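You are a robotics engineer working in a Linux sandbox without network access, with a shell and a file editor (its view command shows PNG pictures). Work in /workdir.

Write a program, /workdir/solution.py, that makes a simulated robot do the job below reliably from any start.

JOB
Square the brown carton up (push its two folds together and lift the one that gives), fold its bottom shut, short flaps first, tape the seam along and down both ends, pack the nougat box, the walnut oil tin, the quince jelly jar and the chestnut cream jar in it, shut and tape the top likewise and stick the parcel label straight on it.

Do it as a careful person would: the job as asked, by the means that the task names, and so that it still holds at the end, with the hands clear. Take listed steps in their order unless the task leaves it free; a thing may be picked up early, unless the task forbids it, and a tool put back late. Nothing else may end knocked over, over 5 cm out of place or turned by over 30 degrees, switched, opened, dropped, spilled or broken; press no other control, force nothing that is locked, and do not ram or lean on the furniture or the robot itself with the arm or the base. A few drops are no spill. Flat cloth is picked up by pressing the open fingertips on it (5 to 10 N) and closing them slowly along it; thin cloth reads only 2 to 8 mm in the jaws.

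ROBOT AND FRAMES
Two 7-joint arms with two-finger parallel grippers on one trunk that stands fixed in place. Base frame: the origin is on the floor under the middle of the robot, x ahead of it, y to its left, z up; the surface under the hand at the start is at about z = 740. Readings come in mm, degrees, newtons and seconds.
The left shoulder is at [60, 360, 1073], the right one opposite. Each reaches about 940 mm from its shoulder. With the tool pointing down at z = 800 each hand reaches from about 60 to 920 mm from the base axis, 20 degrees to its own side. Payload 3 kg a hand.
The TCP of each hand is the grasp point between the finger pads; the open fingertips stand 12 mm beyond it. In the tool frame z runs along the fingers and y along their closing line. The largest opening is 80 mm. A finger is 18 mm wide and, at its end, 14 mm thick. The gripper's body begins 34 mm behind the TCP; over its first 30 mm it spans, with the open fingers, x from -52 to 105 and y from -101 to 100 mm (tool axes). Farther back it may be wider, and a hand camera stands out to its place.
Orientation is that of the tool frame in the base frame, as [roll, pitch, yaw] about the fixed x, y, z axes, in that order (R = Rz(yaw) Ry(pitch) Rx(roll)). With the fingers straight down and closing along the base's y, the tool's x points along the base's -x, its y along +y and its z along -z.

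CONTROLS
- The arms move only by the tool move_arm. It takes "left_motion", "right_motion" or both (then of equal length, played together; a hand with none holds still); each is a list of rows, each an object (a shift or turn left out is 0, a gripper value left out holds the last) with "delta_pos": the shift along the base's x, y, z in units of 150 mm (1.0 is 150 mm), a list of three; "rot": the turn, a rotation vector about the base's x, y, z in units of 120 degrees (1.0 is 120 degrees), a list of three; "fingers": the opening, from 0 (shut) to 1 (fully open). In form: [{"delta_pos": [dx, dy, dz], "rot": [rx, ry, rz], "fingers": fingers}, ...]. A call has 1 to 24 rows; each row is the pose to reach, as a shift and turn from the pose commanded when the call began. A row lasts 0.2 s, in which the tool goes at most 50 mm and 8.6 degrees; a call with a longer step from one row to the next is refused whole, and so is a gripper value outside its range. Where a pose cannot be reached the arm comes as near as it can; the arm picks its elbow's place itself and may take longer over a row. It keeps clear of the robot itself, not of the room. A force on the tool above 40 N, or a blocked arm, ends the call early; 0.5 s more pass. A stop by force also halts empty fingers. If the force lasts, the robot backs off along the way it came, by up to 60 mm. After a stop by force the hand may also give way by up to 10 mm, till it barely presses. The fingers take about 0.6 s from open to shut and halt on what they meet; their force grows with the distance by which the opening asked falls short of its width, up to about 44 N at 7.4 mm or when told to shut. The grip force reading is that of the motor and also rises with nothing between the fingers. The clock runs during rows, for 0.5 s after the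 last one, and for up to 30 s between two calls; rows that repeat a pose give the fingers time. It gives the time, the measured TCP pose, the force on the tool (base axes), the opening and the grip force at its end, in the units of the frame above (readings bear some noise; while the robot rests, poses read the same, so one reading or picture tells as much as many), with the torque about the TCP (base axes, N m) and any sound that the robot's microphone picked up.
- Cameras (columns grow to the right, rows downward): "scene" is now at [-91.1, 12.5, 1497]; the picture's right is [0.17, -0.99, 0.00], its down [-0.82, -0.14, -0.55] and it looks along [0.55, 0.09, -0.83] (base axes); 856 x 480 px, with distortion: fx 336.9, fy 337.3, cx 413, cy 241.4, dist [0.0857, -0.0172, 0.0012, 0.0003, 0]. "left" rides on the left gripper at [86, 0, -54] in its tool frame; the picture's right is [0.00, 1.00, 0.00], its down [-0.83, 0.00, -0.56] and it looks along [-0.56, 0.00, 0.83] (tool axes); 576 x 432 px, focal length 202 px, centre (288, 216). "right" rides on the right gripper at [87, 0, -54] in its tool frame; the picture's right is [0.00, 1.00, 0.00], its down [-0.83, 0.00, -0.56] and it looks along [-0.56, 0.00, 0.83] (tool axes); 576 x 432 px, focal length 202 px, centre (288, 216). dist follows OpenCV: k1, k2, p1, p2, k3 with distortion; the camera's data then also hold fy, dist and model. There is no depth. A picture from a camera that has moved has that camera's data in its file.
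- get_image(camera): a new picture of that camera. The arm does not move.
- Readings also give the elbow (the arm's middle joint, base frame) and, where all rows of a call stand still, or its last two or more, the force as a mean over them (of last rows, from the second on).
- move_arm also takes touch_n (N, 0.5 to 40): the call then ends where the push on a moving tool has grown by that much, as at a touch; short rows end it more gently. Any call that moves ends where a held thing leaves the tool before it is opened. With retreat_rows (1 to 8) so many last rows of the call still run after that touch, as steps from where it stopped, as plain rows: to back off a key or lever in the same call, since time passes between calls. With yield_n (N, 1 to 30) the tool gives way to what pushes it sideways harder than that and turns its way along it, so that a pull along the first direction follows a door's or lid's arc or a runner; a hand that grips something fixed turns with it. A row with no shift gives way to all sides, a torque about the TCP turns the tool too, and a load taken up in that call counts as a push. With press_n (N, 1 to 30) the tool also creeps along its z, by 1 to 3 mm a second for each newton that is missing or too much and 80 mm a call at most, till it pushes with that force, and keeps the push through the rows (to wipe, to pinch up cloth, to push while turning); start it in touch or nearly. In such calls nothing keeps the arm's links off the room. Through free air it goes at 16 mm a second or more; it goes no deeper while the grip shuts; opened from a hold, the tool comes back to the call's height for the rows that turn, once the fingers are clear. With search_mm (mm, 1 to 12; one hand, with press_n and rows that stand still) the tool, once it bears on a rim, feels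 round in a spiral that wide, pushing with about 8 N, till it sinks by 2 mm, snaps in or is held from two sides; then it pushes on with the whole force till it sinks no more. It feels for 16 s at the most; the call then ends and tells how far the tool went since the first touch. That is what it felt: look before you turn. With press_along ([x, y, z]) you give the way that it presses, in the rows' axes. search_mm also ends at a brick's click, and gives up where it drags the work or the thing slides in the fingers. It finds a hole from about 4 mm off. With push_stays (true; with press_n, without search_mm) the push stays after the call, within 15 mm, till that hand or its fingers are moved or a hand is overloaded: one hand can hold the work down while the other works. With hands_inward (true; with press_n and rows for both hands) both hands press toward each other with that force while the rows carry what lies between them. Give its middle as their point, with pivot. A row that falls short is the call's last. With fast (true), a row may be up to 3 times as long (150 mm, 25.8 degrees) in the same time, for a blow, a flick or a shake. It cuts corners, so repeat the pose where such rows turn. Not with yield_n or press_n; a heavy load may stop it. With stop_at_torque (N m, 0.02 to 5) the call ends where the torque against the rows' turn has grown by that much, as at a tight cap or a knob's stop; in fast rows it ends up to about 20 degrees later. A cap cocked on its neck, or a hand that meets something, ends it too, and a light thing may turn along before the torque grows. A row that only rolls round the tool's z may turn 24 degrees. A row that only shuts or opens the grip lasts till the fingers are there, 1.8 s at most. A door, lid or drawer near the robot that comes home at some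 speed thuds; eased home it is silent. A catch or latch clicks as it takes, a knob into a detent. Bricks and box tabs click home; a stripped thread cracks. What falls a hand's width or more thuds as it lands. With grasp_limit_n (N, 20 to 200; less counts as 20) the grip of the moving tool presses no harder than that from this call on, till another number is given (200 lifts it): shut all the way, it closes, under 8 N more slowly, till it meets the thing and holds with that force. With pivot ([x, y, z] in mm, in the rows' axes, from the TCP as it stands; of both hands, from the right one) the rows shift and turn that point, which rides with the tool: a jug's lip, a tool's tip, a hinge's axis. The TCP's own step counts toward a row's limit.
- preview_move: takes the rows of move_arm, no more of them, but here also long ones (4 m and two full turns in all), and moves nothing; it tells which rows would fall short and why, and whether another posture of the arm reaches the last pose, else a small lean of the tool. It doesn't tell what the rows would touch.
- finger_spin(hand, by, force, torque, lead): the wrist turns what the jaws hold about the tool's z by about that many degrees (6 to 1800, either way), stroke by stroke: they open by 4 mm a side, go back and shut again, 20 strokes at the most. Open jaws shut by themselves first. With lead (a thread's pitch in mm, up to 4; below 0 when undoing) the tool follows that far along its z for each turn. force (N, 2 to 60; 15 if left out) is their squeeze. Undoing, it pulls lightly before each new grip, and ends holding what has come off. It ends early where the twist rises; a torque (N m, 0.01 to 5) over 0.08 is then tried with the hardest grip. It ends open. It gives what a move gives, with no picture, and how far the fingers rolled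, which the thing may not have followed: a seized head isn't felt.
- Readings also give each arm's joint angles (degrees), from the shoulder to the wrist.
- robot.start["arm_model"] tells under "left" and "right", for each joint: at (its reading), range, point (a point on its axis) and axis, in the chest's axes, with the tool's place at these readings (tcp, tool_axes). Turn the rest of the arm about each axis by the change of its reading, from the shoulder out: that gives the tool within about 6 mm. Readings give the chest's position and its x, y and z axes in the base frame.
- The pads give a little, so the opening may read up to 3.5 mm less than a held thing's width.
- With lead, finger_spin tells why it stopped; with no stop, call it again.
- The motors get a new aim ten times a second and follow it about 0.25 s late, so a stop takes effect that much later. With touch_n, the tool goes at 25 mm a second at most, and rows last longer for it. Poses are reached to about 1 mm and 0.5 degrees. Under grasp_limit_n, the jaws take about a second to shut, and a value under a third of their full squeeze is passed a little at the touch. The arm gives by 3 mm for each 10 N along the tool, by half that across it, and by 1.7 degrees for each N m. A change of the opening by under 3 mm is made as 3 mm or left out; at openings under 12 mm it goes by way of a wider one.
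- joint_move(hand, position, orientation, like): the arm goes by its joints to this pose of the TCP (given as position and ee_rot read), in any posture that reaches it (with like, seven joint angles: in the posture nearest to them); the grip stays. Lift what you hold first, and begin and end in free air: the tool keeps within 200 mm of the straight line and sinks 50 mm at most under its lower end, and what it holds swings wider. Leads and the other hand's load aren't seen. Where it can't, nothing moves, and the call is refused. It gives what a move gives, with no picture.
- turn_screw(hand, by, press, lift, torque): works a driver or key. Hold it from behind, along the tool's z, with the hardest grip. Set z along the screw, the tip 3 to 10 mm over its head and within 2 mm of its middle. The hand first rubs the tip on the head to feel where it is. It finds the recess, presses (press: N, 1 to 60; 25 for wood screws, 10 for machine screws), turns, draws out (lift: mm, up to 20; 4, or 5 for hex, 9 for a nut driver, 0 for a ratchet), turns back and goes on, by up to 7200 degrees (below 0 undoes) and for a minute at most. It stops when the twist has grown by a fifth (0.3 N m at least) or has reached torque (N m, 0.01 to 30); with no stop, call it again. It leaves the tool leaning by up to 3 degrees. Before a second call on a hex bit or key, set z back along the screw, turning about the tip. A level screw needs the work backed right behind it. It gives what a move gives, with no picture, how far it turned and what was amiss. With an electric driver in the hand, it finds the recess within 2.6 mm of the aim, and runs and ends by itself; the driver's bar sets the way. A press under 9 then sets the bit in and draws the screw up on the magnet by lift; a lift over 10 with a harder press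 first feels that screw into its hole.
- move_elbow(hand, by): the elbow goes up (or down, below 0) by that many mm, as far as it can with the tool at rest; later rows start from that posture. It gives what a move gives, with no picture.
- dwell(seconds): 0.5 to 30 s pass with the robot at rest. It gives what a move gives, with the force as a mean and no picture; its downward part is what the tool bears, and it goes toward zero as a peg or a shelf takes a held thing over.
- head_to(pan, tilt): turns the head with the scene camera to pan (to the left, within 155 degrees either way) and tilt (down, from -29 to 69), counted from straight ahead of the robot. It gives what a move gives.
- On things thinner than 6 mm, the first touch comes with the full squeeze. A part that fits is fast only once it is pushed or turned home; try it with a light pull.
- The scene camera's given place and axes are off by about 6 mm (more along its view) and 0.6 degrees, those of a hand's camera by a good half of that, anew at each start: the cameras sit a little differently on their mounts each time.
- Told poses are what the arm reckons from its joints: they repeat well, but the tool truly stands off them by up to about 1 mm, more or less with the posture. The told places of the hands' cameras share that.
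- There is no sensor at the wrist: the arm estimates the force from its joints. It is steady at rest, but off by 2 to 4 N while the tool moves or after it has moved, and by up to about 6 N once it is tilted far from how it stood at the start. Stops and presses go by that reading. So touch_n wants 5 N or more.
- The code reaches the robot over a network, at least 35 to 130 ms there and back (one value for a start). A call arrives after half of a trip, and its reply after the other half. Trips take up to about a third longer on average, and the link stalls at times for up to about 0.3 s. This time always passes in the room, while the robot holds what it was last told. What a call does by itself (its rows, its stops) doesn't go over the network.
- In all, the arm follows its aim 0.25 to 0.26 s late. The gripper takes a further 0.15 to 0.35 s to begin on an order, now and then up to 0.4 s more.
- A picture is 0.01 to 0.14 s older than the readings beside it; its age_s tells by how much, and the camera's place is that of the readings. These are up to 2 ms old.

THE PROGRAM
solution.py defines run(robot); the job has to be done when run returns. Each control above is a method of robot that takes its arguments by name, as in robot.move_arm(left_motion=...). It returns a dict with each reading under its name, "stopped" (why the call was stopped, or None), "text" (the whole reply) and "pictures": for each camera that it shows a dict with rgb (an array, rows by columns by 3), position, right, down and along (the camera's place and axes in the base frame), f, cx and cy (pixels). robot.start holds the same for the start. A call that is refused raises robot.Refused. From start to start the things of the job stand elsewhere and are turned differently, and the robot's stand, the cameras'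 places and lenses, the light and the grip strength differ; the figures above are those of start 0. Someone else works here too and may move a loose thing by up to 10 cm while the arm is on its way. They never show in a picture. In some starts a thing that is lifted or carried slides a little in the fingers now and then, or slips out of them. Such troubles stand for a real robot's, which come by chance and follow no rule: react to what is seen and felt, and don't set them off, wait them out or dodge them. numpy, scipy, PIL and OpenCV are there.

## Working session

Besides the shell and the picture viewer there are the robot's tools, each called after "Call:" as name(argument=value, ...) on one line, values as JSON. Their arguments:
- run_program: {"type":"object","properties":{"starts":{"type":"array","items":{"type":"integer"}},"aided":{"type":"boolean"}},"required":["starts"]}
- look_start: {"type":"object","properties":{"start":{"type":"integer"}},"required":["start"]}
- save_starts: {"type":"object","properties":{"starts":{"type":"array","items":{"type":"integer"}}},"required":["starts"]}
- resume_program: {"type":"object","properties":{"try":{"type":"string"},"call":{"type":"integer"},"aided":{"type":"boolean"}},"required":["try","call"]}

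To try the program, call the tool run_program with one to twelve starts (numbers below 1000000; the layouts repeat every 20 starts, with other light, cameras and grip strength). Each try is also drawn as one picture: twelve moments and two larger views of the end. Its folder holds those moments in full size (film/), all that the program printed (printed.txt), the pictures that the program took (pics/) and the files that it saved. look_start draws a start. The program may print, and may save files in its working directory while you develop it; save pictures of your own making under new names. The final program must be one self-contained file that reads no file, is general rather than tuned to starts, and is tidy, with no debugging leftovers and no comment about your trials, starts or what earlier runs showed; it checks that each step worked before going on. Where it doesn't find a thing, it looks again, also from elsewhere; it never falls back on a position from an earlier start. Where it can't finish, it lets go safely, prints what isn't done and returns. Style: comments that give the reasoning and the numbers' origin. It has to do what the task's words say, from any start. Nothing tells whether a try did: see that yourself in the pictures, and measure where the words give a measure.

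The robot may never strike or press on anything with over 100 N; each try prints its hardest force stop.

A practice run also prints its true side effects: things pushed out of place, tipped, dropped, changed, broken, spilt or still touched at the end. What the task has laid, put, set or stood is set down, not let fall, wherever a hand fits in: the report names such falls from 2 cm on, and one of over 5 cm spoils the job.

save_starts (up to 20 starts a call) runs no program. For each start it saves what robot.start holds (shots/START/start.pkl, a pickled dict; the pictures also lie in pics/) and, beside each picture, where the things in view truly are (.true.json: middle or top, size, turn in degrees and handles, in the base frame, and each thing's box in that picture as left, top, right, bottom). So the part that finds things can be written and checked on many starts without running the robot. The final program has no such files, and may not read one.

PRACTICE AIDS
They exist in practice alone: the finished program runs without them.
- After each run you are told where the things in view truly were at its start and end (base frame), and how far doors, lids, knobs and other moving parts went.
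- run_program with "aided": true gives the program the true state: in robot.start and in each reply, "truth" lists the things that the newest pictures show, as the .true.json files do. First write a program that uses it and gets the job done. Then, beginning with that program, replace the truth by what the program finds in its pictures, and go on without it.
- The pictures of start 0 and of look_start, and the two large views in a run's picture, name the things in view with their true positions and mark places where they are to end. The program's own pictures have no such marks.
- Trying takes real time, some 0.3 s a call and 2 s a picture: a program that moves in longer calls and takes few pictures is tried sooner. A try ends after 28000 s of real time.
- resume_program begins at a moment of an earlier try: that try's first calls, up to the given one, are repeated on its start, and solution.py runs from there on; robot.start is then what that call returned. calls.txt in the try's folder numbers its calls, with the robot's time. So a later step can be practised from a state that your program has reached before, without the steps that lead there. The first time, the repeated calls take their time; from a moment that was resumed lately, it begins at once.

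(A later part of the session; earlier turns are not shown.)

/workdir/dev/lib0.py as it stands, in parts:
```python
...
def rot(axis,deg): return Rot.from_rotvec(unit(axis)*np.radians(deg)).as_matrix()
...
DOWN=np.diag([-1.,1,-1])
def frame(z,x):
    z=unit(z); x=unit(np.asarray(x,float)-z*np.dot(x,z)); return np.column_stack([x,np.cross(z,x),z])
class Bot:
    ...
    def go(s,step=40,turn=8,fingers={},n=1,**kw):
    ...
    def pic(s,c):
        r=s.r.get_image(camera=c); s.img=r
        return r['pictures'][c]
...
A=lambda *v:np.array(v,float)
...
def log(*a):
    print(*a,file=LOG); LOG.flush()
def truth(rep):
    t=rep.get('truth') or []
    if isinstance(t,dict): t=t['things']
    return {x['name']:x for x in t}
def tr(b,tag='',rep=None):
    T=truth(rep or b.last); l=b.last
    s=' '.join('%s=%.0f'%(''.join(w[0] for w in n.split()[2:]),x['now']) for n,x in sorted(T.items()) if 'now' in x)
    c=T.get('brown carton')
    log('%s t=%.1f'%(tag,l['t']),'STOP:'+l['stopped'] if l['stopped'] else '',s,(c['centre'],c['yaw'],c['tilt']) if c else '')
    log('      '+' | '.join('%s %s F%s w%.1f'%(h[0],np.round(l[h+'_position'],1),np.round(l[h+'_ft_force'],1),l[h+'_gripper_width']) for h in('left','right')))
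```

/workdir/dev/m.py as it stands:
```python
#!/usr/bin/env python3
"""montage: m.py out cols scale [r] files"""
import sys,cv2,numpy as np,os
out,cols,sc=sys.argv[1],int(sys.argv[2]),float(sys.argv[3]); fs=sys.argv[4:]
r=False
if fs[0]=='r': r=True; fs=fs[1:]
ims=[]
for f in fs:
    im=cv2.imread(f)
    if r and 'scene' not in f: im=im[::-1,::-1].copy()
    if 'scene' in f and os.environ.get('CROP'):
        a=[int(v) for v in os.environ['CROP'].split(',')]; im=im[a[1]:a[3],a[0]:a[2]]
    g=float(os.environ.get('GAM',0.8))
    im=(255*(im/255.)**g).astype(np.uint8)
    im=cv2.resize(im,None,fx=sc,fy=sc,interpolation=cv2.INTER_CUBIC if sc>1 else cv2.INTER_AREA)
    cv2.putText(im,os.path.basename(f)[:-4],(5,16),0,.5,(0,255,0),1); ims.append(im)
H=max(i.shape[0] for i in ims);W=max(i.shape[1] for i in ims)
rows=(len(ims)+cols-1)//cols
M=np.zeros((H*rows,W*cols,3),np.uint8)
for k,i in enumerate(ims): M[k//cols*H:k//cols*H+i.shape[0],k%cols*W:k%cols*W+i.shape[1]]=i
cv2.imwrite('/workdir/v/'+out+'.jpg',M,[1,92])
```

Call:
run_program(starts=[6], aided=true)

```text
start 6: the program ran to its end; ended at 40 s after 27 calls; force stops 2, the hardest at 42 N; side effects: none; picture: runs/006_start6/film.png
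truly, at the start (base frame, mm): brown carton middle [485.0, -125.0, 742.0], turned -90.0 degrees; nougat box middle [549.0, 222.0, 757.0], turned -14.0 degrees; brown carton inside top [440.0, -125.0, 818.0], turned -90.0 degrees; walnut oil tin middle [487.0, 105.0, 773.0], turned -118.0 degrees; quince jelly jar middle [373.0, 29.0, 771.0], turned -16.0 degrees; chestnut cream jar middle [436.0, 193.0, 771.0], turned 61.0 degrees; parcel label middle [593.0, 110.0, 815.0], turned -90.0 degrees; brown carton back top flap middle [574.0, -275.0, 751.0], turned to 0.0 degrees (shut 90.0, open 0.0); brown carton back wall middle [485.0, -275.0, 751.0], turned to 178.0 degrees (shut 90.0, open 0.0); label feeder middle [631.0, 110.0, 777.0], turned -90.0 degrees; leaflet middle [834.0, -200.0, 873.0], turned -90.0 degrees; brown carton front top flap middle [574.0, -125.0, 742.0], turned to 0.0 degrees (shut 90.0, open 0.0); brown carton left top flap middle [570.0, -90.0, 748.0], turned to 0.0 degrees (shut 90.0, open 0.0); brown carton back bottom flap middle [396.0, -275.0, 751.0], turned to 0.0 degrees (shut 90.0, open 0.0); brown carton left wall middle [485.0, -90.0, 748.0], turned to 2.0 degrees (shut 90.0, open 0.0); red tape gun middle [514.0, -526.0, 769.0], turned 10.0 degrees
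truly, at the end (base frame, mm): brown carton middle [486.0, -108.0, 742.0], turned -90.0 degrees; nougat box middle [549.0, 222.0, 757.0], turned -14.0 degrees; brown carton inside top [441.0, -108.0, 819.0], turned -90.0 degrees; walnut oil tin middle [487.0, 105.0, 773.0], turned -118.0 degrees; quince jelly jar middle [373.0, 32.0, 771.0], turned -16.0 degrees; chestnut cream jar middle [436.0, 193.0, 771.0], turned 61.0 degrees; parcel label middle [593.0, 110.0, 815.0], turned -90.0 degrees; brown carton left wall middle [486.0, -73.0, 748.0], turned to 2.0 degrees (shut 90.0, open 0.0); brown carton left top flap middle [571.0, -74.0, 748.0], turned to 0.1 degrees (shut 90.0, open 0.0); red tape gun middle [515.0, -526.0, 769.0], turned 10.0 degrees; brown carton front top flap middle [575.0, -109.0, 742.0], turned to 0.0 degrees (shut 90.0, open 0.0); brown carton right top flap middle [570.0, -294.0, 744.0], turned to -0.0 degrees (shut 90.0, open 0.0); brown carton right wall middle [485.0, -294.0, 744.0], turned to 2.0 degrees (shut 90.0, open 0.0); label feeder middle [631.0, 110.0, 777.0], turned -90.0 degrees; brown carton left bottom flap middle [401.0, -73.0, 748.0], turned to 0.0 degrees (shut 90.0, open 0.0); brown carton back wall middle [485.0, -258.0, 751.0], turned to 178.0 degrees (shut 90.0, open 0.0)
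truly, parts that move: brown carton back top flap turns from 90 (shut) to 0 (open) degrees: 0 at the start, 0 to 0.2 on the way, 0.2 at the end; brown carton back wall turns from 90 (shut) to 0 (open) degrees: 178 at the start, 177.6 to 178 on the way, 178 at the end; brown carton front top flap turns from 90 (shut) to 0 (open) degrees: 0 at the start, 0 to 0 on the way, 0 at the end; brown carton left top flap turns from 90 (shut) to 0 (open) degrees: 0 at the start, 0 to 0.1 on the way, 0.1 at the end; brown carton back bottom flap turns from 90 (shut) to 0 (open) degrees: 0 at the start, 0 to 0 on the way, 0 at the end; brown carton left wall turns from 90 (shut) to 0 (open) degrees: 2 at the start, 2 to 2.4 on the way, 2 at the end; brown carton left bottom flap turns from 90 (shut) to 0 (open) degrees: 0 at the start, -0.1 to 0 on the way, 0 at the end; brown carton front bottom flap turns from 90 (shut) to 0 (open) degrees: 0 at the start, 0 to 0 on the way, 0 at the end
```

```bash
cd /workdir; R=$(ls -d runs/* | tail -1); cat $R/log.txt; dev/m.py a 3 0.8 r $(ls $R/pics/*.png | tail -n +4)
```

```text
above t=3.0  bbf=0 btf=0 bw=178 ftf=0 lbf=0 ltf=0 lw=2 ([485.0, -125.0, 742.0], -90.0, 0)
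      l [527.4   4.8 954.9] F[ 0.9  1.6 -0.8] w0.0 | r [ 527.  -404.2  954.2] F[0.6 0.7 2. ] w0.0
down t=5.4 STOP:stopped in row 8 (right hand): the force on the tool passed its limit at 40 N (the readings are from after the stop); the commanded pose is now the measured one btf=0 bw=178 fbf=0 ftf=0 lbf=0 ltf=0 lw=2 ([485.0, -125.0, 742.0], -90.0, 0)
      l [527.3   5.1 760.3] F[1.4 1.8 0. ] w0.0 | r [ 527.8 -405.1  761.3] F[-1.   1.2  0.7] w7.6
push 6 t=7.0  btf=0 bw=178 ftf=0 lbf=0 ltf=0 lw=2 rbf=-0 rw=2 ([485.0, -125.0, 742.0], -90.0, 0)
      l [525.9  -3.1 754.8] F[ 1.1  2.  -0.2] w0.0 | r [ 527.9 -400.9  758.6] F[0.  0.8 8.5] w0.0
push 3 t=7.8  btf=0 bw=178 ftf=0 lbf=0 ltf=0 lw=2 rbf=-0 rw=2 ([485.0, -125.0, 742.0], -90.0, 0)
      l [526.   -2.8 754.9] F[ 1.1  2.1 -0.1] w0.0 | r [ 527.7 -398.7  758.4] F[-1.2  0.1  6.5] w0.0
push 0 t=8.6  btf=0 bw=178 ftf=0 lbf=0 ltf=0 lw=2 rbf=-0 rw=2 ([484.0, -122.0, 742.0], -90.0, 0)
      l [526.2  -2.6 755. ] F[ 1.1  3.7 -1. ] w0.0 | r [ 527.  -395.9  758.2] F[-1.  -1.   7.7] w0.0
push -2 t=9.4  btf=0 bw=178 ftf=0 lbf=0 ltf=0 lw=2 rbf=-0 rw=2 ([484.0, -121.0, 742.0], -90.0, 0)
      l [526.3  -2.1 755. ] F[ 1.2  5.1 -0.5] w0.0 | r [ 526.9 -395.   758. ] F[-0.3 -3.8  7.8] w0.0
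push -4 t=10.2  btf=0 bw=178 ftf=-0 lbf=0 ltf=0 lw=2 rbf=-0 rw=2 ([484.0, -120.0, 742.0], -90.0, 0)
      l [526.5  -1.4 754.7] F[-0.8  7.   0.3] w0.0 | r [ 526.8 -393.7  757.8] F[-1.  -5.4  9.4] w0.0
th 6 t=11.2  btf=0 bw=178 ftf=0 lbf=0 ltf=0 lw=2 rbf=-0 rw=2 ([484.0, -119.0, 743.0], -90.0, 1)
      l [526.6  -0.3 754.3] F[-0.5  6.4 -0.9] w0.0 | r [ 526.4 -392.6  762. ] F[-0.3 -6.5  0.3] w0.0
th 9 t=12.2  btf=0 bw=178 ftf=0 lbf=0 ltf=0 lw=2 rbf=-0 rw=2 ([484.0, -119.0, 745.0], -90.0, 2)
      l [526.6  -0.2 754.3] F[-0.5  6.5 -1.4] w0.0 | r [ 526.2 -391.9  769.6] F[-0.7 -6.   0.5] w0.0
th 12 t=13.2  btf=0 bw=178 ftf=0 lbf=0 ltf=0 lw=2 rbf=-0 rw=2 ([485.0, -118.0, 748.0], -90.0, 3)
      l [526.7   0.4 754.4] F[-0.5  7.6 -0.9] w0.0 | r [ 526.3 -390.8  777.8] F[-0.4 -8.3 -0.1] w0.0
th 16 t=14.5  btf=0 bw=178 ftf=0 lbf=0 ltf=0 lw=2 rw=2 ([485.0, -118.0, 751.0], -90.0, 5)
      l [526.9   1.  754.4] F[-0.8  9.2 -0.2] w0.0 | r [ 526.4 -389.2  788. ] F[-0.2 -9.8  0.5] w0.0
th 20 t=15.7  btf=0 bw=178 ftf=0 lbf=0 ltf=0 lw=2 rw=2 ([485.0, -117.0, 754.0], -90.0, 6)
      l [527.    1.9 754.4] F[-1.3 11.1  0.5] w0.0 | r [ 526.9 -386.7  798.6] F[  0.8 -12.3   2.1] w0.0
th 30 t=17.5  btf=0 bw=178 ftf=0 lbf=0 ltf=0 lw=2 rw=2 ([485.0, -112.0, 761.0], -90.0, 10)
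      l [527.7   5.3 754.3] F[-1.5 19.3  1.2] w0.0 | r [ 527.1 -379.   823.3] F[ -1.3 -21.2   3.8] w0.0
th 40 t=19.3  btf=0 bw=178 ftf=0 lbf=0 ltf=0 lw=2 rbf=-0 rw=2 ([486.0, -107.0, 768.0], -90.0, 14)
      l [528.4   9.2 754.2] F[-2.  28.2  4.1] w0.0 | r [ 527.2 -368.7  846.8] F[ -0.2 -34.    8.4] w0.0
th 50 t=20.4 STOP:stopped in row 3 (right hand): the force on the tool passed its limit at 42 N (the readings are from after the stop); the commanded pose is now the measured one btf=0 bw=178 ftf=0 lbf=0 ltf=0 lw=2 rbf=-0 rw=2 ([486.0, -103.0, 769.0], -90.0, 15)
      l [528.6  12.6 754.4] F[0.2 4.2 0.5] w0.0 | r [ 527.  -366.9  852.2] F[-0.5 -4.8  2.3] w0.0
pic t=20.4 STOP:stopped in row 3 (right hand): the force on the tool passed its limit at 42 N (the readings are from after the stop); the commanded pose is now the measured one btf=0 bw=178 ftf=0 lbf=0 ltf=0 lw=2 rtf=-0 rw=2 ([486.0, -103.0, 769.0], -90.0, 15)
      l [528.6  12.6 754.4] F[0.2 4.2 0.5] w0.0 | r [ 527.  -366.9  852.2] F[-0.5 -4.8  2.3] w0.0
th 40 t=22.0  btf=0 bw=178 ftf=0 lbf=-0 ltf=0 lw=2 rtf=-0 rw=2 ([487.0, -101.0, 767.0], -90.0, 13)
      l [529.2  15.9 754.3] F[-1.9 11.5  4. ] w0.0 | r [ 528.  -364.3  843.8] F[  0.2 -15.7   5.4] w0.0
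th 30 t=23.8  btf=0 bw=178 ftf=0 lbf=-0 ltf=0 lw=2 rtf=-0 rw=2 ([486.0, -105.0, 760.0], -90.0, 10)
      l [529.   12.4 754.4] F[-0.9  5.8 -0.6] w0.0 | r [ 527.6 -374.5  820.3] F[-0.6 -3.1  1.5] w0.0
th 20 t=25.6  btf=0 bw=178 ftf=0 ltf=0 lw=2 rtf=-0 rw=2 ([486.0, -108.0, 742.0], -90.0, 0)
      l [528.5  11.1 754.1] F[-0.4  1.5 -0.1] w0.0 | r [ 527.5 -384.4  797.1] F[-0.9  1.3  1.4] w0.0
th 10 t=27.4  btf=0 bw=178 ftf=0 ltf=0 lw=2 rtf=-0 rw=2 ([486.0, -108.0, 742.0], -90.0, 0)
      l [528.6  11.1 754.1] F[-0.3  1.4 -0.1] w0.0 | r [ 527.7 -391.1  771.8] F[-0.1  2.3  1.6] w0.0
off t=29.2  bw=178 ftf=0 lbf=0 ltf=0 lw=2 rtf=-0 rw=2 ([486.0, -108.0, 742.0], -90.0, 0)
      l [528.6  11.1 754.1] F[-0.4  1.4 -0.2] w0.0 | r [ 527.8 -421.1  772.3] F[0.4 1.9 1.8] w0.0
pic t=29.2  bw=178 ftf=0 lbf=0 ltf=0 lw=2 rtf=-0 rw=2 ([486.0, -108.0, 742.0], -90.0, 0)
      l [528.6  11.1 754.1] F[-0.4  1.4 -0.2] w0.0 | r [ 527.8 -421.1  772.3] F[0.4 1.9 1.8] w0.0
dwell t=39.9  bw=178 ftf=0 lbf=0 ltf=0 lw=2 rtf=-0 rw=2 ([486.0, -108.0, 742.0], -90.0, 0)
      l [528.6  11.1 754.1] F[-0.4  1.5 -0.2] w0.0 | r [ 527.7 -421.   772.3] F[0.4 1.9 1.8] w0.0
```

```bash
cd /workdir; cat > dev/e2.py <<'E'
def run(robot):
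    b=Bot(robot)
    g=truth(robot.start)['red tape gun']; log(g)
    hp=np.array(g['handles'][0]); 
    Rg=rot(Z,g['yaw'])@DOWN
    b.go(right=(hp+Z*150,Rg)); b.pic('right')
    b.go(right=(hp,Rg),step=20); tr(b,'at')
    b.pic('right')
    b.last=robot.move_arm(right_motion=[{'fingers':0}]); tr(b,'shut')
    b.go(right=(hp+Z*60,Rg),step=10); tr(b,'lift'); log(b.last['right_ft_torque'],truth(b.last).get('red tape gun'))
    b.pic('right')
    b.go(right=(hp+Z*60-Y*190+X*60,Rg),step=20)
    b.go(right=(hp+Z*2-Y*190+X*60,Rg),step=10); tr(b,'set')
    b.last=robot.move_arm(right_motion=[{'fingers':1}])
    b.go(right=(hp+Z*150-Y*190+X*60,Rg))
    b.go(right=(A(485,-200,900),DOWN))
    b.go(right=(A(485,-200,775),DOWN))
    b.go(right=(A(485,-200,750),DOWN),step=3,touch_n=6); tr(b,'touch')
    p=b.cmd['right'][0]-Z*2
    b.go(right=(p,DOWN)); tr(b,'press')
    b.go(right=(p-Y*110,DOWN),step=10); tr(b,'drag')
    b.go(right=(p-Y*110+Z*200,DOWN)); tr(b,'up')
    b.pic('scene');tr(b,'pic',b.img)
E
dev/mk dev/lib0.py dev/e2.py
```

```text
(no output)
```

Call:
run_program(starts=[6], aided=true)

```text
start 6: the program ran to its end; ended at 29 s after 18 calls; force stops 0; side effects: none; picture: runs/007_start6/film.png
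truly, at the start (base frame, mm): brown carton middle [485.0, -125.0, 742.0], turned -90.0 degrees; nougat box middle [549.0, 222.0, 757.0], turned -14.0 degrees; brown carton inside top [440.0, -125.0, 818.0], turned -90.0 degrees; walnut oil tin middle [487.0, 105.0, 773.0], turned -118.0 degrees; quince jelly jar middle [373.0, 29.0, 771.0], turned -16.0 degrees; chestnut cream jar middle [436.0, 193.0, 771.0], turned 61.0 degrees; parcel label middle [593.0, 110.0, 815.0], turned -90.0 degrees; brown carton back top flap middle [574.0, -275.0, 751.0], turned to 0.0 degrees (shut 90.0, open 0.0); brown carton back wall middle [485.0, -275.0, 751.0], turned to 178.0 degrees (shut 90.0, open 0.0); label feeder middle [631.0, 110.0, 777.0], turned -90.0 degrees; leaflet middle [834.0, -200.0, 873.0], turned -90.0 degrees; brown carton front top flap middle [574.0, -125.0, 742.0], turned to 0.0 degrees (shut 90.0, open 0.0); brown carton left top flap middle [570.0, -90.0, 748.0], turned to 0.0 degrees (shut 90.0, open 0.0); brown carton back bottom flap middle [396.0, -275.0, 751.0], turned to 0.0 degrees (shut 90.0, open 0.0); brown carton left wall middle [485.0, -90.0, 748.0], turned to 2.0 degrees (shut 90.0, open 0.0); red tape gun middle [514.0, -526.0, 769.0], turned 10.0 degrees
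truly, at the end (base frame, mm): brown carton middle [484.0, -222.0, 742.0], turned -89.0 degrees; nougat box middle [549.0, 222.0, 757.0], turned -14.0 degrees; brown carton inside top [440.0, -222.0, 818.0], turned -89.0 degrees; walnut oil tin middle [487.0, 105.0, 773.0], turned -118.0 degrees; quince jelly jar middle [373.0, 29.0, 771.0], turned -16.0 degrees; chestnut cream jar middle [436.0, 193.0, 771.0], turned 61.0 degrees; parcel label middle [593.0, 110.0, 815.0], turned -90.0 degrees; brown carton back wall middle [487.0, -371.0, 751.0], turned to 178.0 degrees (shut 90.0, open 0.0); brown carton back bottom flap middle [399.0, -373.0, 751.0], turned to 0.0 degrees (shut 90.0, open 0.0); brown carton back top flap middle [576.0, -370.0, 751.0], turned to 0.0 degrees (shut 90.0, open 0.0); brown carton left wall middle [484.0, -186.0, 748.0], turned to 2.0 degrees (shut 90.0, open 0.0); brown carton front bottom flap middle [396.0, -223.0, 742.0], turned to 0.0 degrees (shut 90.0, open 0.0); brown carton front top flap middle [573.0, -220.0, 742.0], turned to 0.0 degrees (shut 90.0, open 0.0); brown carton left bottom flap middle [399.0, -188.0, 748.0], turned to 0.0 degrees (shut 90.0, open 0.0); brown carton left top flap middle [569.0, -185.0, 748.0], turned to 0.0 degrees (shut 90.0, open 0.0); label feeder middle [631.0, 110.0, 777.0], turned -90.0 degrees
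truly, parts that move: brown carton back top flap turns from 90 (shut) to 0 (open) degrees: 0 at the start, 0 to 0 on the way, 0 at the end; brown carton back wall turns from 90 (shut) to 0 (open) degrees: 178 at the start, 178 to 178 on the way, 178 at the end; brown carton front top flap turns from 90 (shut) to 0 (open) degrees: 0 at the start, 0 to 0 on the way, 0 at the end; brown carton left top flap turns from 90 (shut) to 0 (open) degrees: 0 at the start, 0 to 0 on the way, 0 at the end; brown carton back bottom flap turns from 90 (shut) to 0 (open) degrees: 0 at the start, 0 to 0 on the way, 0 at the end; brown carton left wall turns from 90 (shut) to 0 (open) degrees: 2 at the start, 2 to 2 on the way, 2 at the end; brown carton right bottom flap turns from 90 (shut) to 0 (open) degrees: -0 at the start, -0 to -0 on the way, -0 at the end; brown carton right wall turns from 90 (shut) to 0 (open) degrees: 2 at the start, 2 to 2 on the way, 2 at the end
```

```bash
cd /workdir; R=$(ls -d runs/* | tail -1); cat $R/log.txt; tail -1 $R/calls.txt; dev/m.py a 2 0.8 r $(ls $R/pics/*.png | tail -n +4)
```

```text
{'name': 'red tape gun', 'centre': [514.0, -526.0, 769.0], 'size': [307.0, 125.0, 58.0], 'yaw': 10.0, 'tilt': 0, 'foot_top_z': [740.0, 798.0], 'handles': [[425.0, -559.0, 769.0]]}
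at t=5.0  bbf=0 btf=0 bw=178 fbf=0 rbf=-0 rtf=-0 rw=2 ([485.0, -125.0, 742.0], -90.0, 0)
      l [ 528.   240.6 1096.2] F[-0.7  1.5 -2.2] w80.0 | r [ 425.1 -558.5  768.6] F[-0.1  0.3  1.3] w80.0
shut t=6.7  bbf=0 btf=0 bw=178 fbf=0 rbf=-0 rtf=-0 rw=2 ([485.0, -125.0, 742.0], -90.0, 0)
      l [ 528.   240.5 1096.2] F[-0.8  1.5 -2.1] w80.0 | r [ 424.9 -558.6  768.7] F[0.3 0.1 0.8] w22.1
lift t=8.5  bbf=0 btf=0 bw=178 fbf=0 rbf=-0 rtf=-0 rw=2 ([485.0, -125.0, 742.0], -90.0, 0)
      l [ 528.1  240.4 1096.1] F[ 0.9  0.7 -1.5] w80.0 | r [ 424.4 -559.2  828.5] F[ 0.7  0.2 -2.4] w22.1
[-0.15, 0.32, 0.0] {'name': 'red tape gun', 'centre': [511.0, -526.0, 805.0], 'size': [307.0, 125.0, 58.0], 'yaw': 10.0, 'tilt': 14, 'foot_top_z': [738.0, 871.0], 'handles': [[425.0, -559.0, 828.0]]}
set t=13.0  rbf=-0 rtf=-0 rw=2 ([485.0, -125.0, 742.0], -90.0, 0)
      l [ 527.9  240.4 1096.2] F[ 0.5  0.8 -0.3] w80.0 | r [ 485.1 -749.   772.3] F[-0.5 -1.1  1. ] w22.1
touch t=23.4 STOP:stopped in row 6 (right hand): the force on the tool changed by as much as was asked; the commanded pose now lies on the row's line, as far along as the tool got bbf=0 btf=0 bw=178 fbf=0 ftf=0 lw=2 rbf=-0 rtf=-0 rw=2 ([485.0, -125.0, 742.0], -90.0, 0)
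      l [ 528.   240.5 1096.1] F[-0.5  0.1 -0.2] w80.0 | r [ 485.  -200.9  764.8] F[0.1 0.  1.2] w79.6
press t=24.2  bbf=0 btf=0 bw=178 fbf=0 ftf=0 lw=2 rbf=-0 rtf=-0 rw=2 ([485.0, -125.0, 742.0], -90.0, 0)
      l [ 527.9  240.5 1096.2] F[-0.5  0.3 -0.3] w80.0 | r [ 484.9 -200.8  764.7] F[-1.8 -0.6  5.8] w79.6
drag t=27.1  bbf=0 btf=0 bw=178 fbf=0 ftf=0 lw=2 rbf=-0 rtf=-0 rw=2 ([484.0, -222.0, 742.0], -89.0, 0)
      l [ 527.9  240.7 1096.1] F[-0.8  0.3 -0.1] w80.0 | r [ 484.8 -310.8  765. ] F[-0.8  3.8  7.6] w79.4
up t=28.6  bbf=0 btf=0 bw=178 fbf=0 ftf=0 lw=2 rbf=-0 rtf=-0 rw=2 ([484.0, -222.0, 742.0], -89.0, 0)
      l [ 528.2  240.4 1096. ] F[1.2 1.4 0.6] w80.0 | r [ 484.5 -311.1  961.5] F[ 0.7 -0.8  2.1] w79.6
pic t=28.6  bbf=0 btf=0 bw=178 fbf=0 ftf=0 lw=2 rbf=-0 rtf=-0 rw=2 ([484.0, -222.0, 742.0], -89.0, 0)
      l [ 528.2  240.4 1096. ] F[1.2 1.4 0.6] w80.0 | r [ 484.5 -311.1  961.5] F[ 0.7 -0.8  2.1] w79.6
18 28.8 s get_image
```

View /workdir/v/a.jpg

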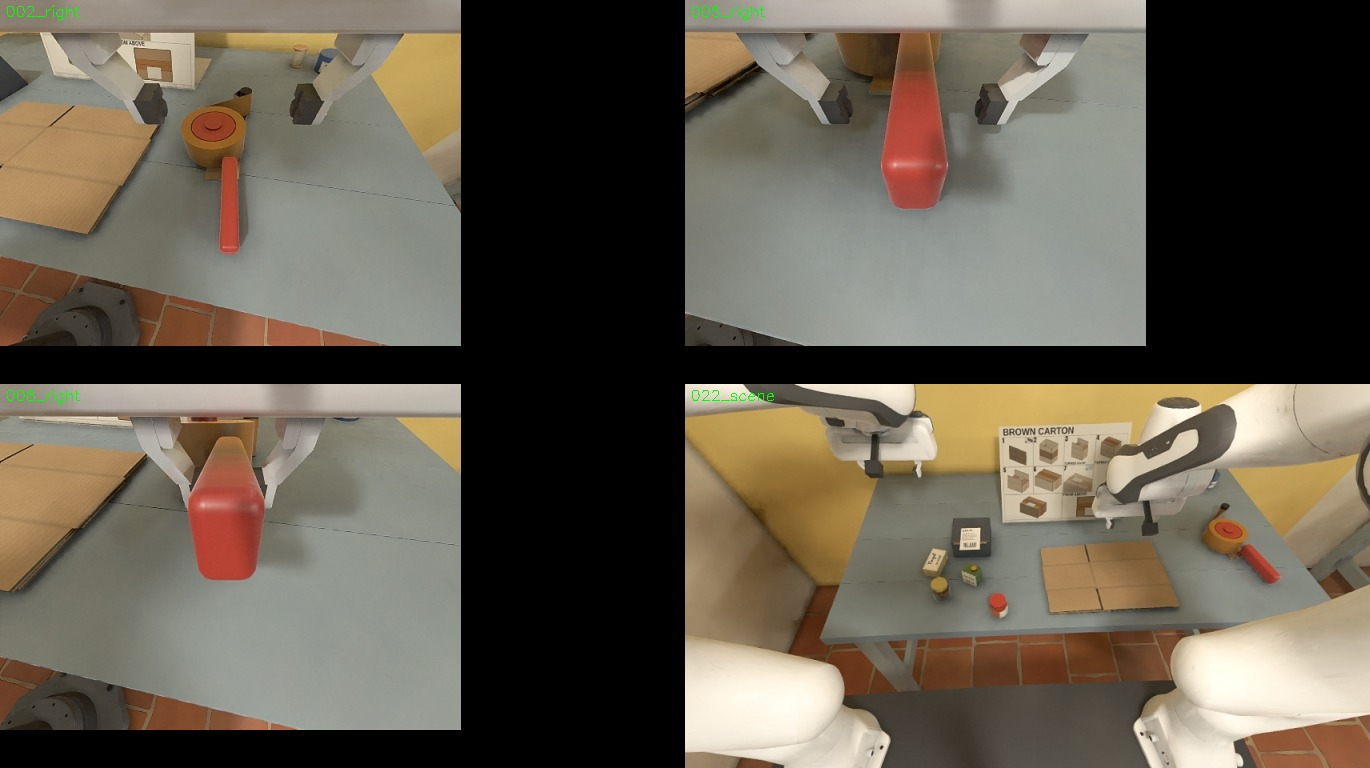

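```bash
cd /workdir; cat > dev/e3.py <<'E'
def run(robot):
    b=Bot(robot)
    def cart():
        b.last=robot.dwell(seconds=.5)
        T=truth(b.last)['brown carton']; return np.array(T['centre']),rot(Z,T['yaw'])@X
    c,u=cart()
    def th():
        T=truth(b.last)
        for n in('left','right'):
            if 'brown carton %s wall'%n in T: return T['brown carton %s wall'%n]['now']
        return 180-T['brown carton back wall']['now']
    def pose(edge,out,lean):
        # leading bottom edge of the shut fingers at 'edge'
        v=np.cross(Z,out); R=rot(v,lean)@frame(-Z,out)
        return edge-R@A(-9,0,12),R
    for ll,lr,hl,hr in((0,0,1,1),(10,15,3.8,8.7),(4,4,2,4),(10,15,3.8,6)):
        log('== variant',ll,lr,hl,hr)
        L=c-110*u; L[2]=740+hl; Q=c+260*u; Q[2]=740+hr
        b.go(left=pose(L-u*15+Z*100,-u,ll),right=pose(Q+u*15+Z*100,u,lr),fingers={'left':0,'right':0})
        b.go(left=pose(L-u*15,-u,ll),right=pose(Q+u*15,u,lr),step=15); tr(b,'down')
        ok=False
        for k in (0,3,6,9,12):
            b.go(left=pose(L+u*k,-u,ll),right=pose(Q-u*k,u,lr),step=3); tr(b,'push %d %.1f'%(k,th()))
            if th()>6: ok=True;break
            if abs(b.last['left_ft_force'][1])>24: break
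        if not ok:
            for z in (2,4,7,10,14):
                b.go(left=pose(L+u*k,-u,ll),right=pose(Q-u*k+Z*z,u,lr),step=2); tr(b,'lift %d %.1f'%(z,th()))
                if th()>6: ok=True;break
        if ok: break
        b.go(left=pose(L+u*k,-u,ll),right=pose(Q-u*k,u,lr),step=5)
        b.go(left=pose(L-u*15,-u,ll),right=pose(Q+u*15,u,lr),step=5)
        c,u=cart()
    b.pic('scene'); b.pic('right');b.pic('left')
E
dev/mk dev/lib0.py dev/e3.py
```

```text
(no output)
```

Call:
resume_program(try="007_start6", call=18, aided=true)

```text
start 6: the program ran to its end; ended at 45 s after 15 calls; force stops 0; side effects: pc carton is still touched; pc carton right is still touched; pc carton back is still touched; pc carton left is still touched; picture: runs/008_start6/film.png
truly, at the start (base frame, mm): brown carton middle [485.0, -125.0, 742.0], turned -90.0 degrees; nougat box middle [549.0, 222.0, 757.0], turned -14.0 degrees; brown carton inside top [440.0, -125.0, 818.0], turned -90.0 degrees; walnut oil tin middle [487.0, 105.0, 773.0], turned -118.0 degrees; quince jelly jar middle [373.0, 29.0, 771.0], turned -16.0 degrees; chestnut cream jar middle [436.0, 193.0, 771.0], turned 61.0 degrees; parcel label middle [593.0, 110.0, 815.0], turned -90.0 degrees; brown carton back top flap middle [574.0, -275.0, 751.0], turned to 0.0 degrees (shut 90.0, open 0.0); brown carton back wall middle [485.0, -275.0, 751.0], turned to 178.0 degrees (shut 90.0, open 0.0); label feeder middle [631.0, 110.0, 777.0], turned -90.0 degrees; leaflet middle [834.0, -200.0, 873.0], turned -90.0 degrees; brown carton front top flap middle [574.0, -125.0, 742.0], turned to 0.0 degrees (shut 90.0, open 0.0); brown carton left top flap middle [570.0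, -90.0, 748.0], turned to 0.0 degrees (shut 90.0, open 0.0); brown carton back bottom flap middle [396.0, -275.0, 751.0], turned to 0.0 degrees (shut 90.0, open 0.0); brown carton left wall middle [485.0, -90.0, 748.0], turned to 2.0 degrees (shut 90.0, open 0.0); red tape gun middle [514.0, -526.0, 769.0], turned 10.0 degrees
truly, at the end (base frame, mm): brown carton middle [485.0, -221.0, 742.0], turned -89.0 degrees; nougat box middle [549.0, 222.0, 757.0], turned -14.0 degrees; brown carton inside top [440.0, -222.0, 818.0], turned -89.0 degrees; walnut oil tin middle [487.0, 105.0, 773.0], turned -118.0 degrees; quince jelly jar middle [373.0, 29.0, 771.0], turned -16.0 degrees; chestnut cream jar middle [436.0, 193.0, 771.0], turned 61.0 degrees; parcel label middle [593.0, 110.0, 815.0], turned -90.0 degrees; brown carton left wall middle [484.0, -186.0, 754.0], turned to 6.5 degrees (shut 90.0, open 0.0); brown carton right wall middle [488.0, -406.0, 750.0], turned to 6.5 degrees (shut 90.0, open 0.0); brown carton left top flap middle [569.0, -184.0, 754.0], turned to 0.0 degrees (shut 90.0, open 0.0); brown carton back wall middle [487.0, -370.0, 763.0], turned to 173.5 degrees (shut 90.0, open 0.0); brown carton right bottom flap middle [403.0, -407.0, 750.0], turned to -0.0 degrees (shut 90.0, open 0.0); brown carton right top flap middle [573.0, -404.0, 750.0], turned to -0.0 degrees (shut 90.0, open 0.0); brown carton left bottom flap middle [399.0, -187.0, 754.0], turned to 0.0 degrees (shut 90.0, open 0.0); brown carton front top flap middle [574.0, -220.0, 742.0], turned to 0.0 degrees (shut 90.0, open 0.0); brown carton back bottom flap middle [399.0, -372.0, 763.0], turned to 0.0 degrees (shut 90.0, open 0.0)
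truly, parts that move: brown carton back top flap turns from 90 (shut) to 0 (open) degrees: 0 at the start, 0 to 0 on the way, 0 at the end; brown carton back wall turns from 90 (shut) to 0 (open) degrees: 178 at the start, 173.5 to 178 on the way, 173.5 at the end; brown carton front top flap turns from 90 (shut) to 0 (open) degrees: 0 at the start, 0 to 0 on the way, 0 at the end; brown carton left top flap turns from 90 (shut) to 0 (open) degrees: 0 at the start, 0 to 0 on the way, 0 at the end; brown carton back bottom flap turns from 90 (shut) to 0 (open) degrees: 0 at the start, 0 to 0 on the way, 0 at the end; brown carton left wall turns from 90 (shut) to 0 (open) degrees: 2 at the start, 2 to 6.5 on the way, 6.5 at the end; brown carton front bottom flap turns from 90 (shut) to 0 (open) degrees: 0 at the start, 0 to 0 on the way, 0 at the end; brown carton left bottom flap turns from 90 (shut) to 0 (open) degrees: 0 at the start, 0 to 0 on the way, 0 at the end
```

```bash
cd /workdir; R=$(ls -d runs/* | tail -1); echo $R; cat $R/log.txt | sed -E 's/ [a-z]{3}=-?[0-9]+//g'; tail -1 $R/calls.txt; dev/m.py a 3 0.8 r $(ls $R/pics/*.png | tail -n 3)
```

```text
runs/008_start6
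== variant 0 0 1 1
down t=36.0  bw=178 lw=2 ([484.0, -222.0, 742.0], -89.0, 0)
      l [481.7 -88.3 752.8] F[0.8 1.1 0.4] w0.0 | r [ 489.9 -504.1  753.1] F[0.  0.9 1.2] w0.0
push 0 2.0 t=37.8  bw=178 lw=2 ([484.0, -222.0, 742.0], -89.0, 0)
      l [ 482.3 -102.4  752.9] F[-0.9  3.4  1.2] w0.0 | r [ 489.6 -490.1  753.2] F[-0.3 -1.1  0.9] w0.0
push 3 2.0 t=38.6  bw=178 lw=2 ([484.0, -221.0, 742.0], -89.0, 0)
      l [ 482.8 -102.2  753. ] F[-2.4 13.3  3. ] w0.0 | r [ 488.4 -490.   753.3] F[  0.1 -10.2   1. ] w0.0
push 6 2.0 t=39.6  bw=178 lw=2 ([485.0, -221.0, 742.0], -89.0, 0)
      l [ 484.1 -102.7  752.5] F[-3.2 17.6  4.2] w0.0 | r [ 488.7 -490.1  753.8] F[  0.3 -16.    1. ] w0.0
push 9 2.4 t=40.4  bw=178 lw=2 ([485.0, -221.0, 742.0], -89.0, 0)
      l [ 485.1 -102.5  752.5] F[-2.4 23.7  5.2] w0.0 | r [ 488.5 -489.9  754.6] F[  0.6 -24.2   1.6] w0.0
push 12 2.6 t=41.2  bw=177 lw=3 ([485.0, -221.0, 742.0], -89.0, 0)
      l [ 486.5 -102.4  752.9] F[-1.  31.4  8.2] w0.0 | r [ 488.9 -489.7  755. ] F[  0.  -31.1   2.2] w0.0
lift 2 3.5 t=42.0  bw=176 lw=4 ([485.0, -221.0, 742.0], -89.0, 0)
      l [ 486.4 -102.4  752.9] F[-1.1 31.1  8. ] w0.0 | r [ 488.7 -489.6  757.3] F[  0.1 -31.5   3.1] w0.0
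lift 4 4.2 t=42.8  bw=176 lw=4 ([485.0, -221.0, 742.0], -89.0, 0)
      l [ 486.4 -102.4  752.9] F[-1.1 31.1  8.1] w0.0 | r [ 489.1 -489.5  759.1] F[  0.  -30.8   3.2] w0.0
lift 7 5.4 t=43.8  bw=175 lw=5 ([485.0, -221.0, 742.0], -89.0, 0)
      l [ 486.4 -102.4  752.9] F[-1.  31.3  8.1] w0.0 | r [ 488.7 -489.2  762.2] F[ -0.2 -31.    2.6] w0.0
lift 10 6.5 t=44.8  bw=174 lw=6 ([485.0, -221.0, 742.0], -89.0, 0)
      l [ 486.4 -102.4  752.9] F[-1.1 31.1  7.9] w0.0 | r [ 488.9 -488.8  765. ] F[ -0.2 -30.    3.7] w0.0
33 45.1 s get_image
```

```bash
cd /workdir; cat >> dev/lib0.py <<'E'
def th(b):
    T=truth(b.last)
    for n in('left','right'):
        if 'brown carton %s wall'%n in T: return T['brown carton %s wall'%n]['now']
    return 180-T['brown carton back wall']['now'] if 'brown carton back wall' in T else -1
E
cat > dev/e4.py <<'E'
def run(robot):
    b=Bot(robot)
    c=A(485,-221,742);u=rot(Z,-89)@X
    def pose(edge,out,lean):
        v=np.cross(Z,out); R=rot(v,lean)@frame(-Z,out)
        return edge-R@A(-9,0,12),R
    H=c+110*u; H[2]=743.5
    def arc(t,k): t=np.radians(t); return H+u*(150*np.cos(t)-k)+Z*(150*np.sin(t)-8)
    b.go(left=b.cmd['left'],right=b.cmd['right']);tr(b,'start')
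    L=c-110*u;L[2]=741
    b.go(left=pose(L+u*3,-u,0),right=pose(arc(8,3),u,0));tr(b,'start')
    for t in (12,16,20,30,40,50):
        b.go(right=pose(arc(t,1),u,0),step=5);tr(b,'arc %d %.1f'%(t,th(b)))
    for k in (-3,-8,-15,-25,-40):
        b.go(right=pose(arc(t,k),u,0),step=5);tr(b,'back %d %.1f'%(k,th(b)))
    b.last=robot.dwell(seconds=10);tr(b,'dwell %.1f'%th(b))
    b.pic('scene'); b.pic('right');b.pic('left')
E
dev/mk dev/lib0.py dev/e4.py; cat > dev/lg <<'E'
#!/bin/bash
cd /workdir; R=$(ls -d runs/* | tail -1); echo $R; if [ "$1" = s ]; then sed -E 's/ [a-z]{3}=-?[0-9]+//g' $R/log.txt; else cat $R/log.txt; fi | sed -E 's/STOP:stopped in (row [0-9]+ \([a-z ]*\)): the force on the tool (changed|passed)[^;]*;[a-z ,'"'"']*(got|one)/STOP \1 \2/'; tail -1 $R/calls.txt
E
chmod +x dev/lg
```

```text
(no output)
```

Call:
resume_program(try="008_start6", call=30, aided=true)

```text
start 6: the program ran to its end; ended at 72 s after 17 calls; force stops 1, the hardest at 40 N; side effects: none; picture: runs/009_start6/film.png
truly, at the start (base frame, mm): brown carton middle [485.0, -125.0, 742.0], turned -90.0 degrees; nougat box middle [549.0, 222.0, 757.0], turned -14.0 degrees; brown carton inside top [440.0, -125.0, 818.0], turned -90.0 degrees; walnut oil tin middle [487.0, 105.0, 773.0], turned -118.0 degrees; quince jelly jar middle [373.0, 29.0, 771.0], turned -16.0 degrees; chestnut cream jar middle [436.0, 193.0, 771.0], turned 61.0 degrees; parcel label middle [593.0, 110.0, 815.0], turned -90.0 degrees; brown carton back top flap middle [574.0, -275.0, 751.0], turned to 0.0 degrees (shut 90.0, open 0.0); brown carton back wall middle [485.0, -275.0, 751.0], turned to 178.0 degrees (shut 90.0, open 0.0); label feeder middle [631.0, 110.0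, 777.0], turned -90.0 degrees; leaflet middle [834.0, -200.0, 873.0], turned -90.0 degrees; brown carton front top flap middle [574.0, -125.0, 742.0], turned to 0.0 degrees (shut 90.0, open 0.0); brown carton left top flap middle [570.0, -90.0, 748.0], turned to 0.0 degrees (shut 90.0, open 0.0); brown carton back bottom flap middle [396.0, -275.0, 751.0], turned to 0.0 degrees (shut 90.0, open 0.0); brown carton left wall middle [485.0, -90.0, 748.0], turned to 2.0 degrees (shut 90.0, open 0.0); red tape gun middle [514.0, -526.0, 769.0], turned 10.0 degrees
truly, at the end (base frame, mm): brown carton middle [485.0, -222.0, 742.0], turned -89.0 degrees; nougat box middle [549.0, 222.0, 757.0], turned -14.0 degrees; brown carton inside top [441.0, -223.0, 818.0], turned -89.0 degrees; walnut oil tin middle [487.0, 105.0, 773.0], turned -118.0 degrees; quince jelly jar middle [373.0, 29.0, 771.0], turned -16.0 degrees; chestnut cream jar middle [436.0, 193.0, 771.0], turned 61.0 degrees; parcel label middle [593.0, 110.0, 815.0], turned -90.0 degrees; brown carton left wall middle [485.0, -187.0, 748.0], turned to 2.0 degrees (shut 90.0, open 0.0); brown carton left top flap middle [569.0, -186.0, 748.0], turned to 0.0 degrees (shut 90.0, open 0.0); brown carton left bottom flap middle [400.0, -189.0, 748.0], turned to 0.0 degrees (shut 90.0, open 0.0); brown carton right wall middle [489.0, -407.0, 744.0], turned to 2.0 degrees (shut 90.0, open 0.0); brown carton front top flap middle [574.0, -221.0, 742.0], turned to 0.0 degrees (shut 90.0, open 0.0); brown carton front bottom flap middle [396.0, -224.0, 742.0], turned to 0.0 degrees (shut 90.0, open 0.0); brown carton back wall middle [488.0, -372.0, 751.0], turned to 178.0 degrees (shut 90.0, open 0.0); brown carton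 right top flap middle [573.0, -406.0, 744.0], turned to -0.0 degrees (shut 90.0, open 0.0); brown carton right bottom flap middle [404.0, -409.0, 744.0], turned to -0.0 degrees (shut 90.0, open 0.0)
truly, parts that move: brown carton back top flap turns from 90 (shut) to 0 (open) degrees: 0 at the start, 0 to 0 on the way, 0 at the end; brown carton back wall turns from 90 (shut) to 0 (open) degrees: 178 at the start, 173.5 to 178 on the way, 178 at the end; brown carton front top flap turns from 90 (shut) to 0 (open) degrees: 0 at the start, 0 to 0 on the way, 0 at the end; brown carton left top flap turns from 90 (shut) to 0 (open) degrees: 0 at the start, 0 to 0 on the way, 0 at the end; brown carton back bottom flap turns from 90 (shut) to 0 (open) degrees: 0 at the start, 0 to 0 on the way, 0 at the end; brown carton left wall turns from 90 (shut) to 0 (open) degrees: 2 at the start, 2 to 6.5 on the way, 2 at the end; brown carton front bottom flap turns from 90 (shut) to 0 (open) degrees: 0 at the start, 0 to 0 on the way, 0 at the end; brown carton left bottom flap turns from 90 (shut) to 0 (open) degrees: 0 at the start, 0 to 0 on the way, 0 at the end
```

```bash
cd /workdir; dev/lg s;R=$(ls -d runs/* | tail -1);  dev/m.py a 3 0.8 r $(ls $R/pics/*.png | tail -n 3)
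```

```text
runs/009_start6
start t=45.6  bw=174 lw=6 ([485.0, -221.0, 742.0], -89.0, 0)
      l [ 486.5 -102.3  752.9] F[-0.9 31.   8.2] w0.0 | r [ 488.9 -488.9  765.1] F[ -0.5 -29.9   3.8] w0.0
start t=46.7 STOP row 1 (left hand) passed bw=178 lw=2 ([485.0, -222.0, 742.0], -89.0, 0)
      l [ 483.1 -102.9  752.8] F[ 0.2  0.2 -1.7] w9.9 | r [ 490.1 -488.   769.5] F[-0.4  0.6  1.9] w0.0
arc 12 2.0 t=47.7  bw=178 lw=2 ([485.0, -222.0, 742.0], -89.0, 0)
      l [ 483.6 -102.3  752.7] F[-0.7  0.4 -1.1] w0.0 | r [ 489.8 -485.9  779.1] F[ 0.4 -0.7  0.2] w0.0
arc 16 2.0 t=48.9  bw=178 lw=2 ([485.0, -222.0, 742.0], -89.0, 0)
      l [ 483.5 -102.4  752.7] F[-0.8  0.4 -1. ] w0.0 | r [ 490.  -483.7  788.6] F[-0.6 -0.1  0.4] w0.0
arc 20 2.0 t=50.1  bw=178 lw=2 ([485.0, -222.0, 742.0], -89.0, 0)
      l [ 483.6 -102.4  752.7] F[-0.1  0.3 -0.7] w0.0 | r [ 489.9 -480.3  798.8] F[0.3 1.3 0.3] w0.0
arc 30 2.0 t=51.9  bw=178 lw=2 ([485.0, -222.0, 742.0], -89.0, 0)
      l [ 483.6 -102.4  752.7] F[ 0.   0.2 -0.6] w0.0 | r [ 489.5 -469.3  822.7] F[0.2 0.6 1.2] w0.0
arc 40 2.0 t=53.7  bw=178 lw=2 ([485.0, -222.0, 742.0], -89.0, 0)
      l [ 483.6 -102.4  752.7] F[-0.3  1.2  0.6] w0.0 | r [ 489.1 -454.   844.4] F[ 0.9 -0.3 -0.1] w0.0
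arc 50 2.0 t=55.5  bw=178 lw=2 ([485.0, -222.0, 742.0], -89.0, 0)
      l [ 483.6 -102.4  752.7] F[-0.4  1.4  1. ] w0.0 | r [ 488.9 -436.4  862.1] F[-0.3  0.1  0. ] w0.0
back -3 2.0 t=56.3  bw=178 lw=2 ([485.0, -222.0, 742.0], -89.0, 0)
      l [ 483.6 -102.3  752.7] F[0.1 1.4 0.6] w0.0 | r [ 488.9 -439.5  862. ] F[-1.3  1.2  2. ] w0.0
back -8 2.0 t=57.3  bw=178 lw=2 ([485.0, -222.0, 742.0], -89.0, 0)
      l [ 483.6 -102.3  752.7] F[-0.1  1.3  0.5] w0.0 | r [ 488.8 -444.9  862.2] F[-1.1  1.7  0.9] w0.0
back -15 2.0 t=58.3  bw=178 lw=2 ([485.0, -222.0, 742.0], -89.0, 0)
      l [ 483.5 -102.4  752.7] F[-0.1  1.3  0.4] w0.0 | r [ 489.3 -451.9  862. ] F[-2.5  0.3  1. ] w0.0
back -25 2.0 t=59.5  bw=178 lw=2 ([485.0, -222.0, 742.0], -89.0, 0)
      l [ 483.5 -102.4  752.8] F[-0.2  1.3  0.6] w0.0 | r [ 489.8 -462.2  861.9] F[-0.5  1.   1.5] w0.0
back -40 2.0 t=60.7  bw=178 lw=2 ([485.0, -222.0, 742.0], -89.0, 0)
      l [ 483.5 -102.4  752.9] F[0.1 1.  0.6] w0.0 | r [ 490.3 -477.4  862.7] F[-0.4 -0.3  1.1] w0.0
dwell 2.0 t=71.3  bw=178 lw=2 ([485.0, -222.0, 742.0], -89.0, 0)
      l [ 483.6 -102.4  752.7] F[0.1 1.  0.8] w0.0 | r [ 490.2 -477.2  862.6] F[-0.4 -0.3  1.1] w0.0
47 71.6 s get_image
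```

View /workdir/v/a.jpg

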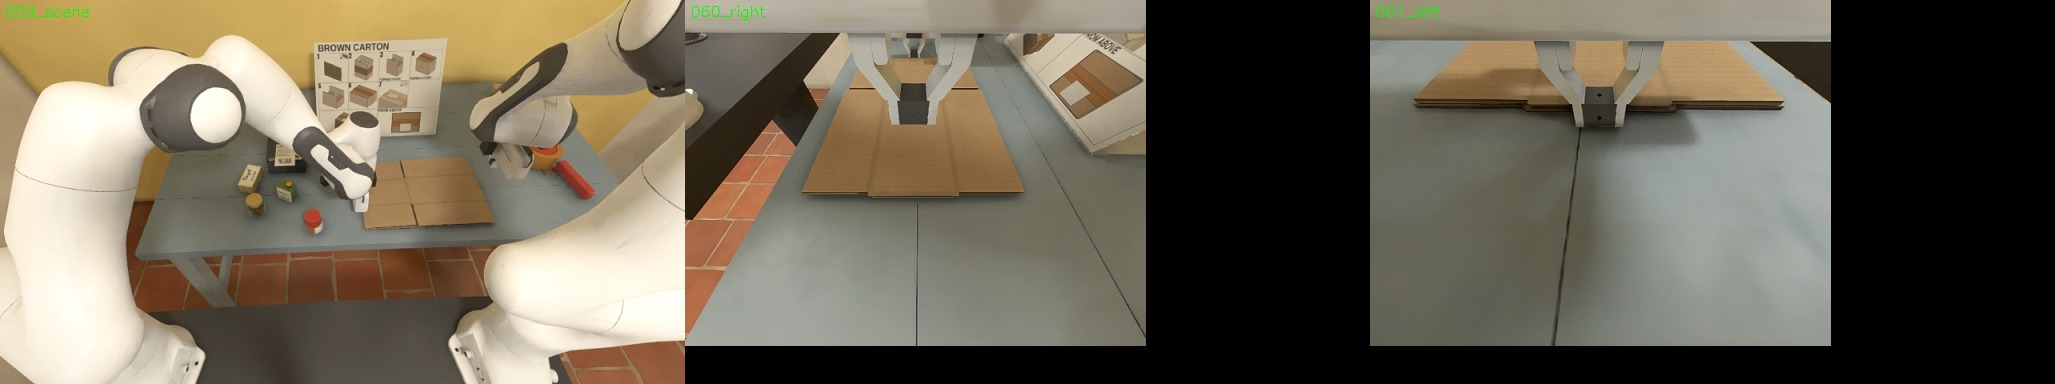

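```bash
cd /workdir; cat > dev/e4.py <<'E'
def run(robot):
    b=Bot(robot)
    c=A(484,-222,742);u=rot(Z,-89)@X
    def pose(edge,out,lean):
        v=np.cross(Z,out); R=rot(v,lean)@frame(-Z,out)
        return edge-R@A(-9,0,12),R
    H=c+110*u; H[2]=743.5
    def arc(t,k): t=np.radians(t); return H+u*(150*np.cos(t)-k)+Z*(150*np.sin(t)-8)
    L=c-110*u;L[2]=741
    b.go(left=pose(L-u*15+Z*100,-u,0),right=pose(arc(2,-15)+Z*100,u,0),fingers={'left':0,'right':0})
    b.go(left=pose(L-u*15,-u,0),right=pose(arc(2,-15),u,0),step=15)
    b.go(left=pose(L+u*11,-u,0),right=pose(arc(2,11),u,0),step=3);tr(b,'push %.1f'%th(b))
    for t,k in ((6,11),(10,8),(14,5),(20,3),(30,2),(40,1),(50,1)):
        b.go(left=pose(L+u*k,-u,0),right=pose(arc(t,k),u,0),step=4);tr(b,'arc %d %.1f'%(t,th(b)))
    b.pic('scene'); b.pic('right');b.pic('left')
    for k in (-3,-8,-15,-25,-40):
        b.go(right=pose(arc(t,k),u,0),step=5);tr(b,'back %d %.1f'%(k,th(b)))
    b.last=robot.dwell(seconds=10);tr(b,'dwell %.1f'%th(b))
    b.pic('scene'); b.pic('right');b.pic('left')
E
dev/mk dev/lib0.py dev/e4.py
```

```text
(no output)
```

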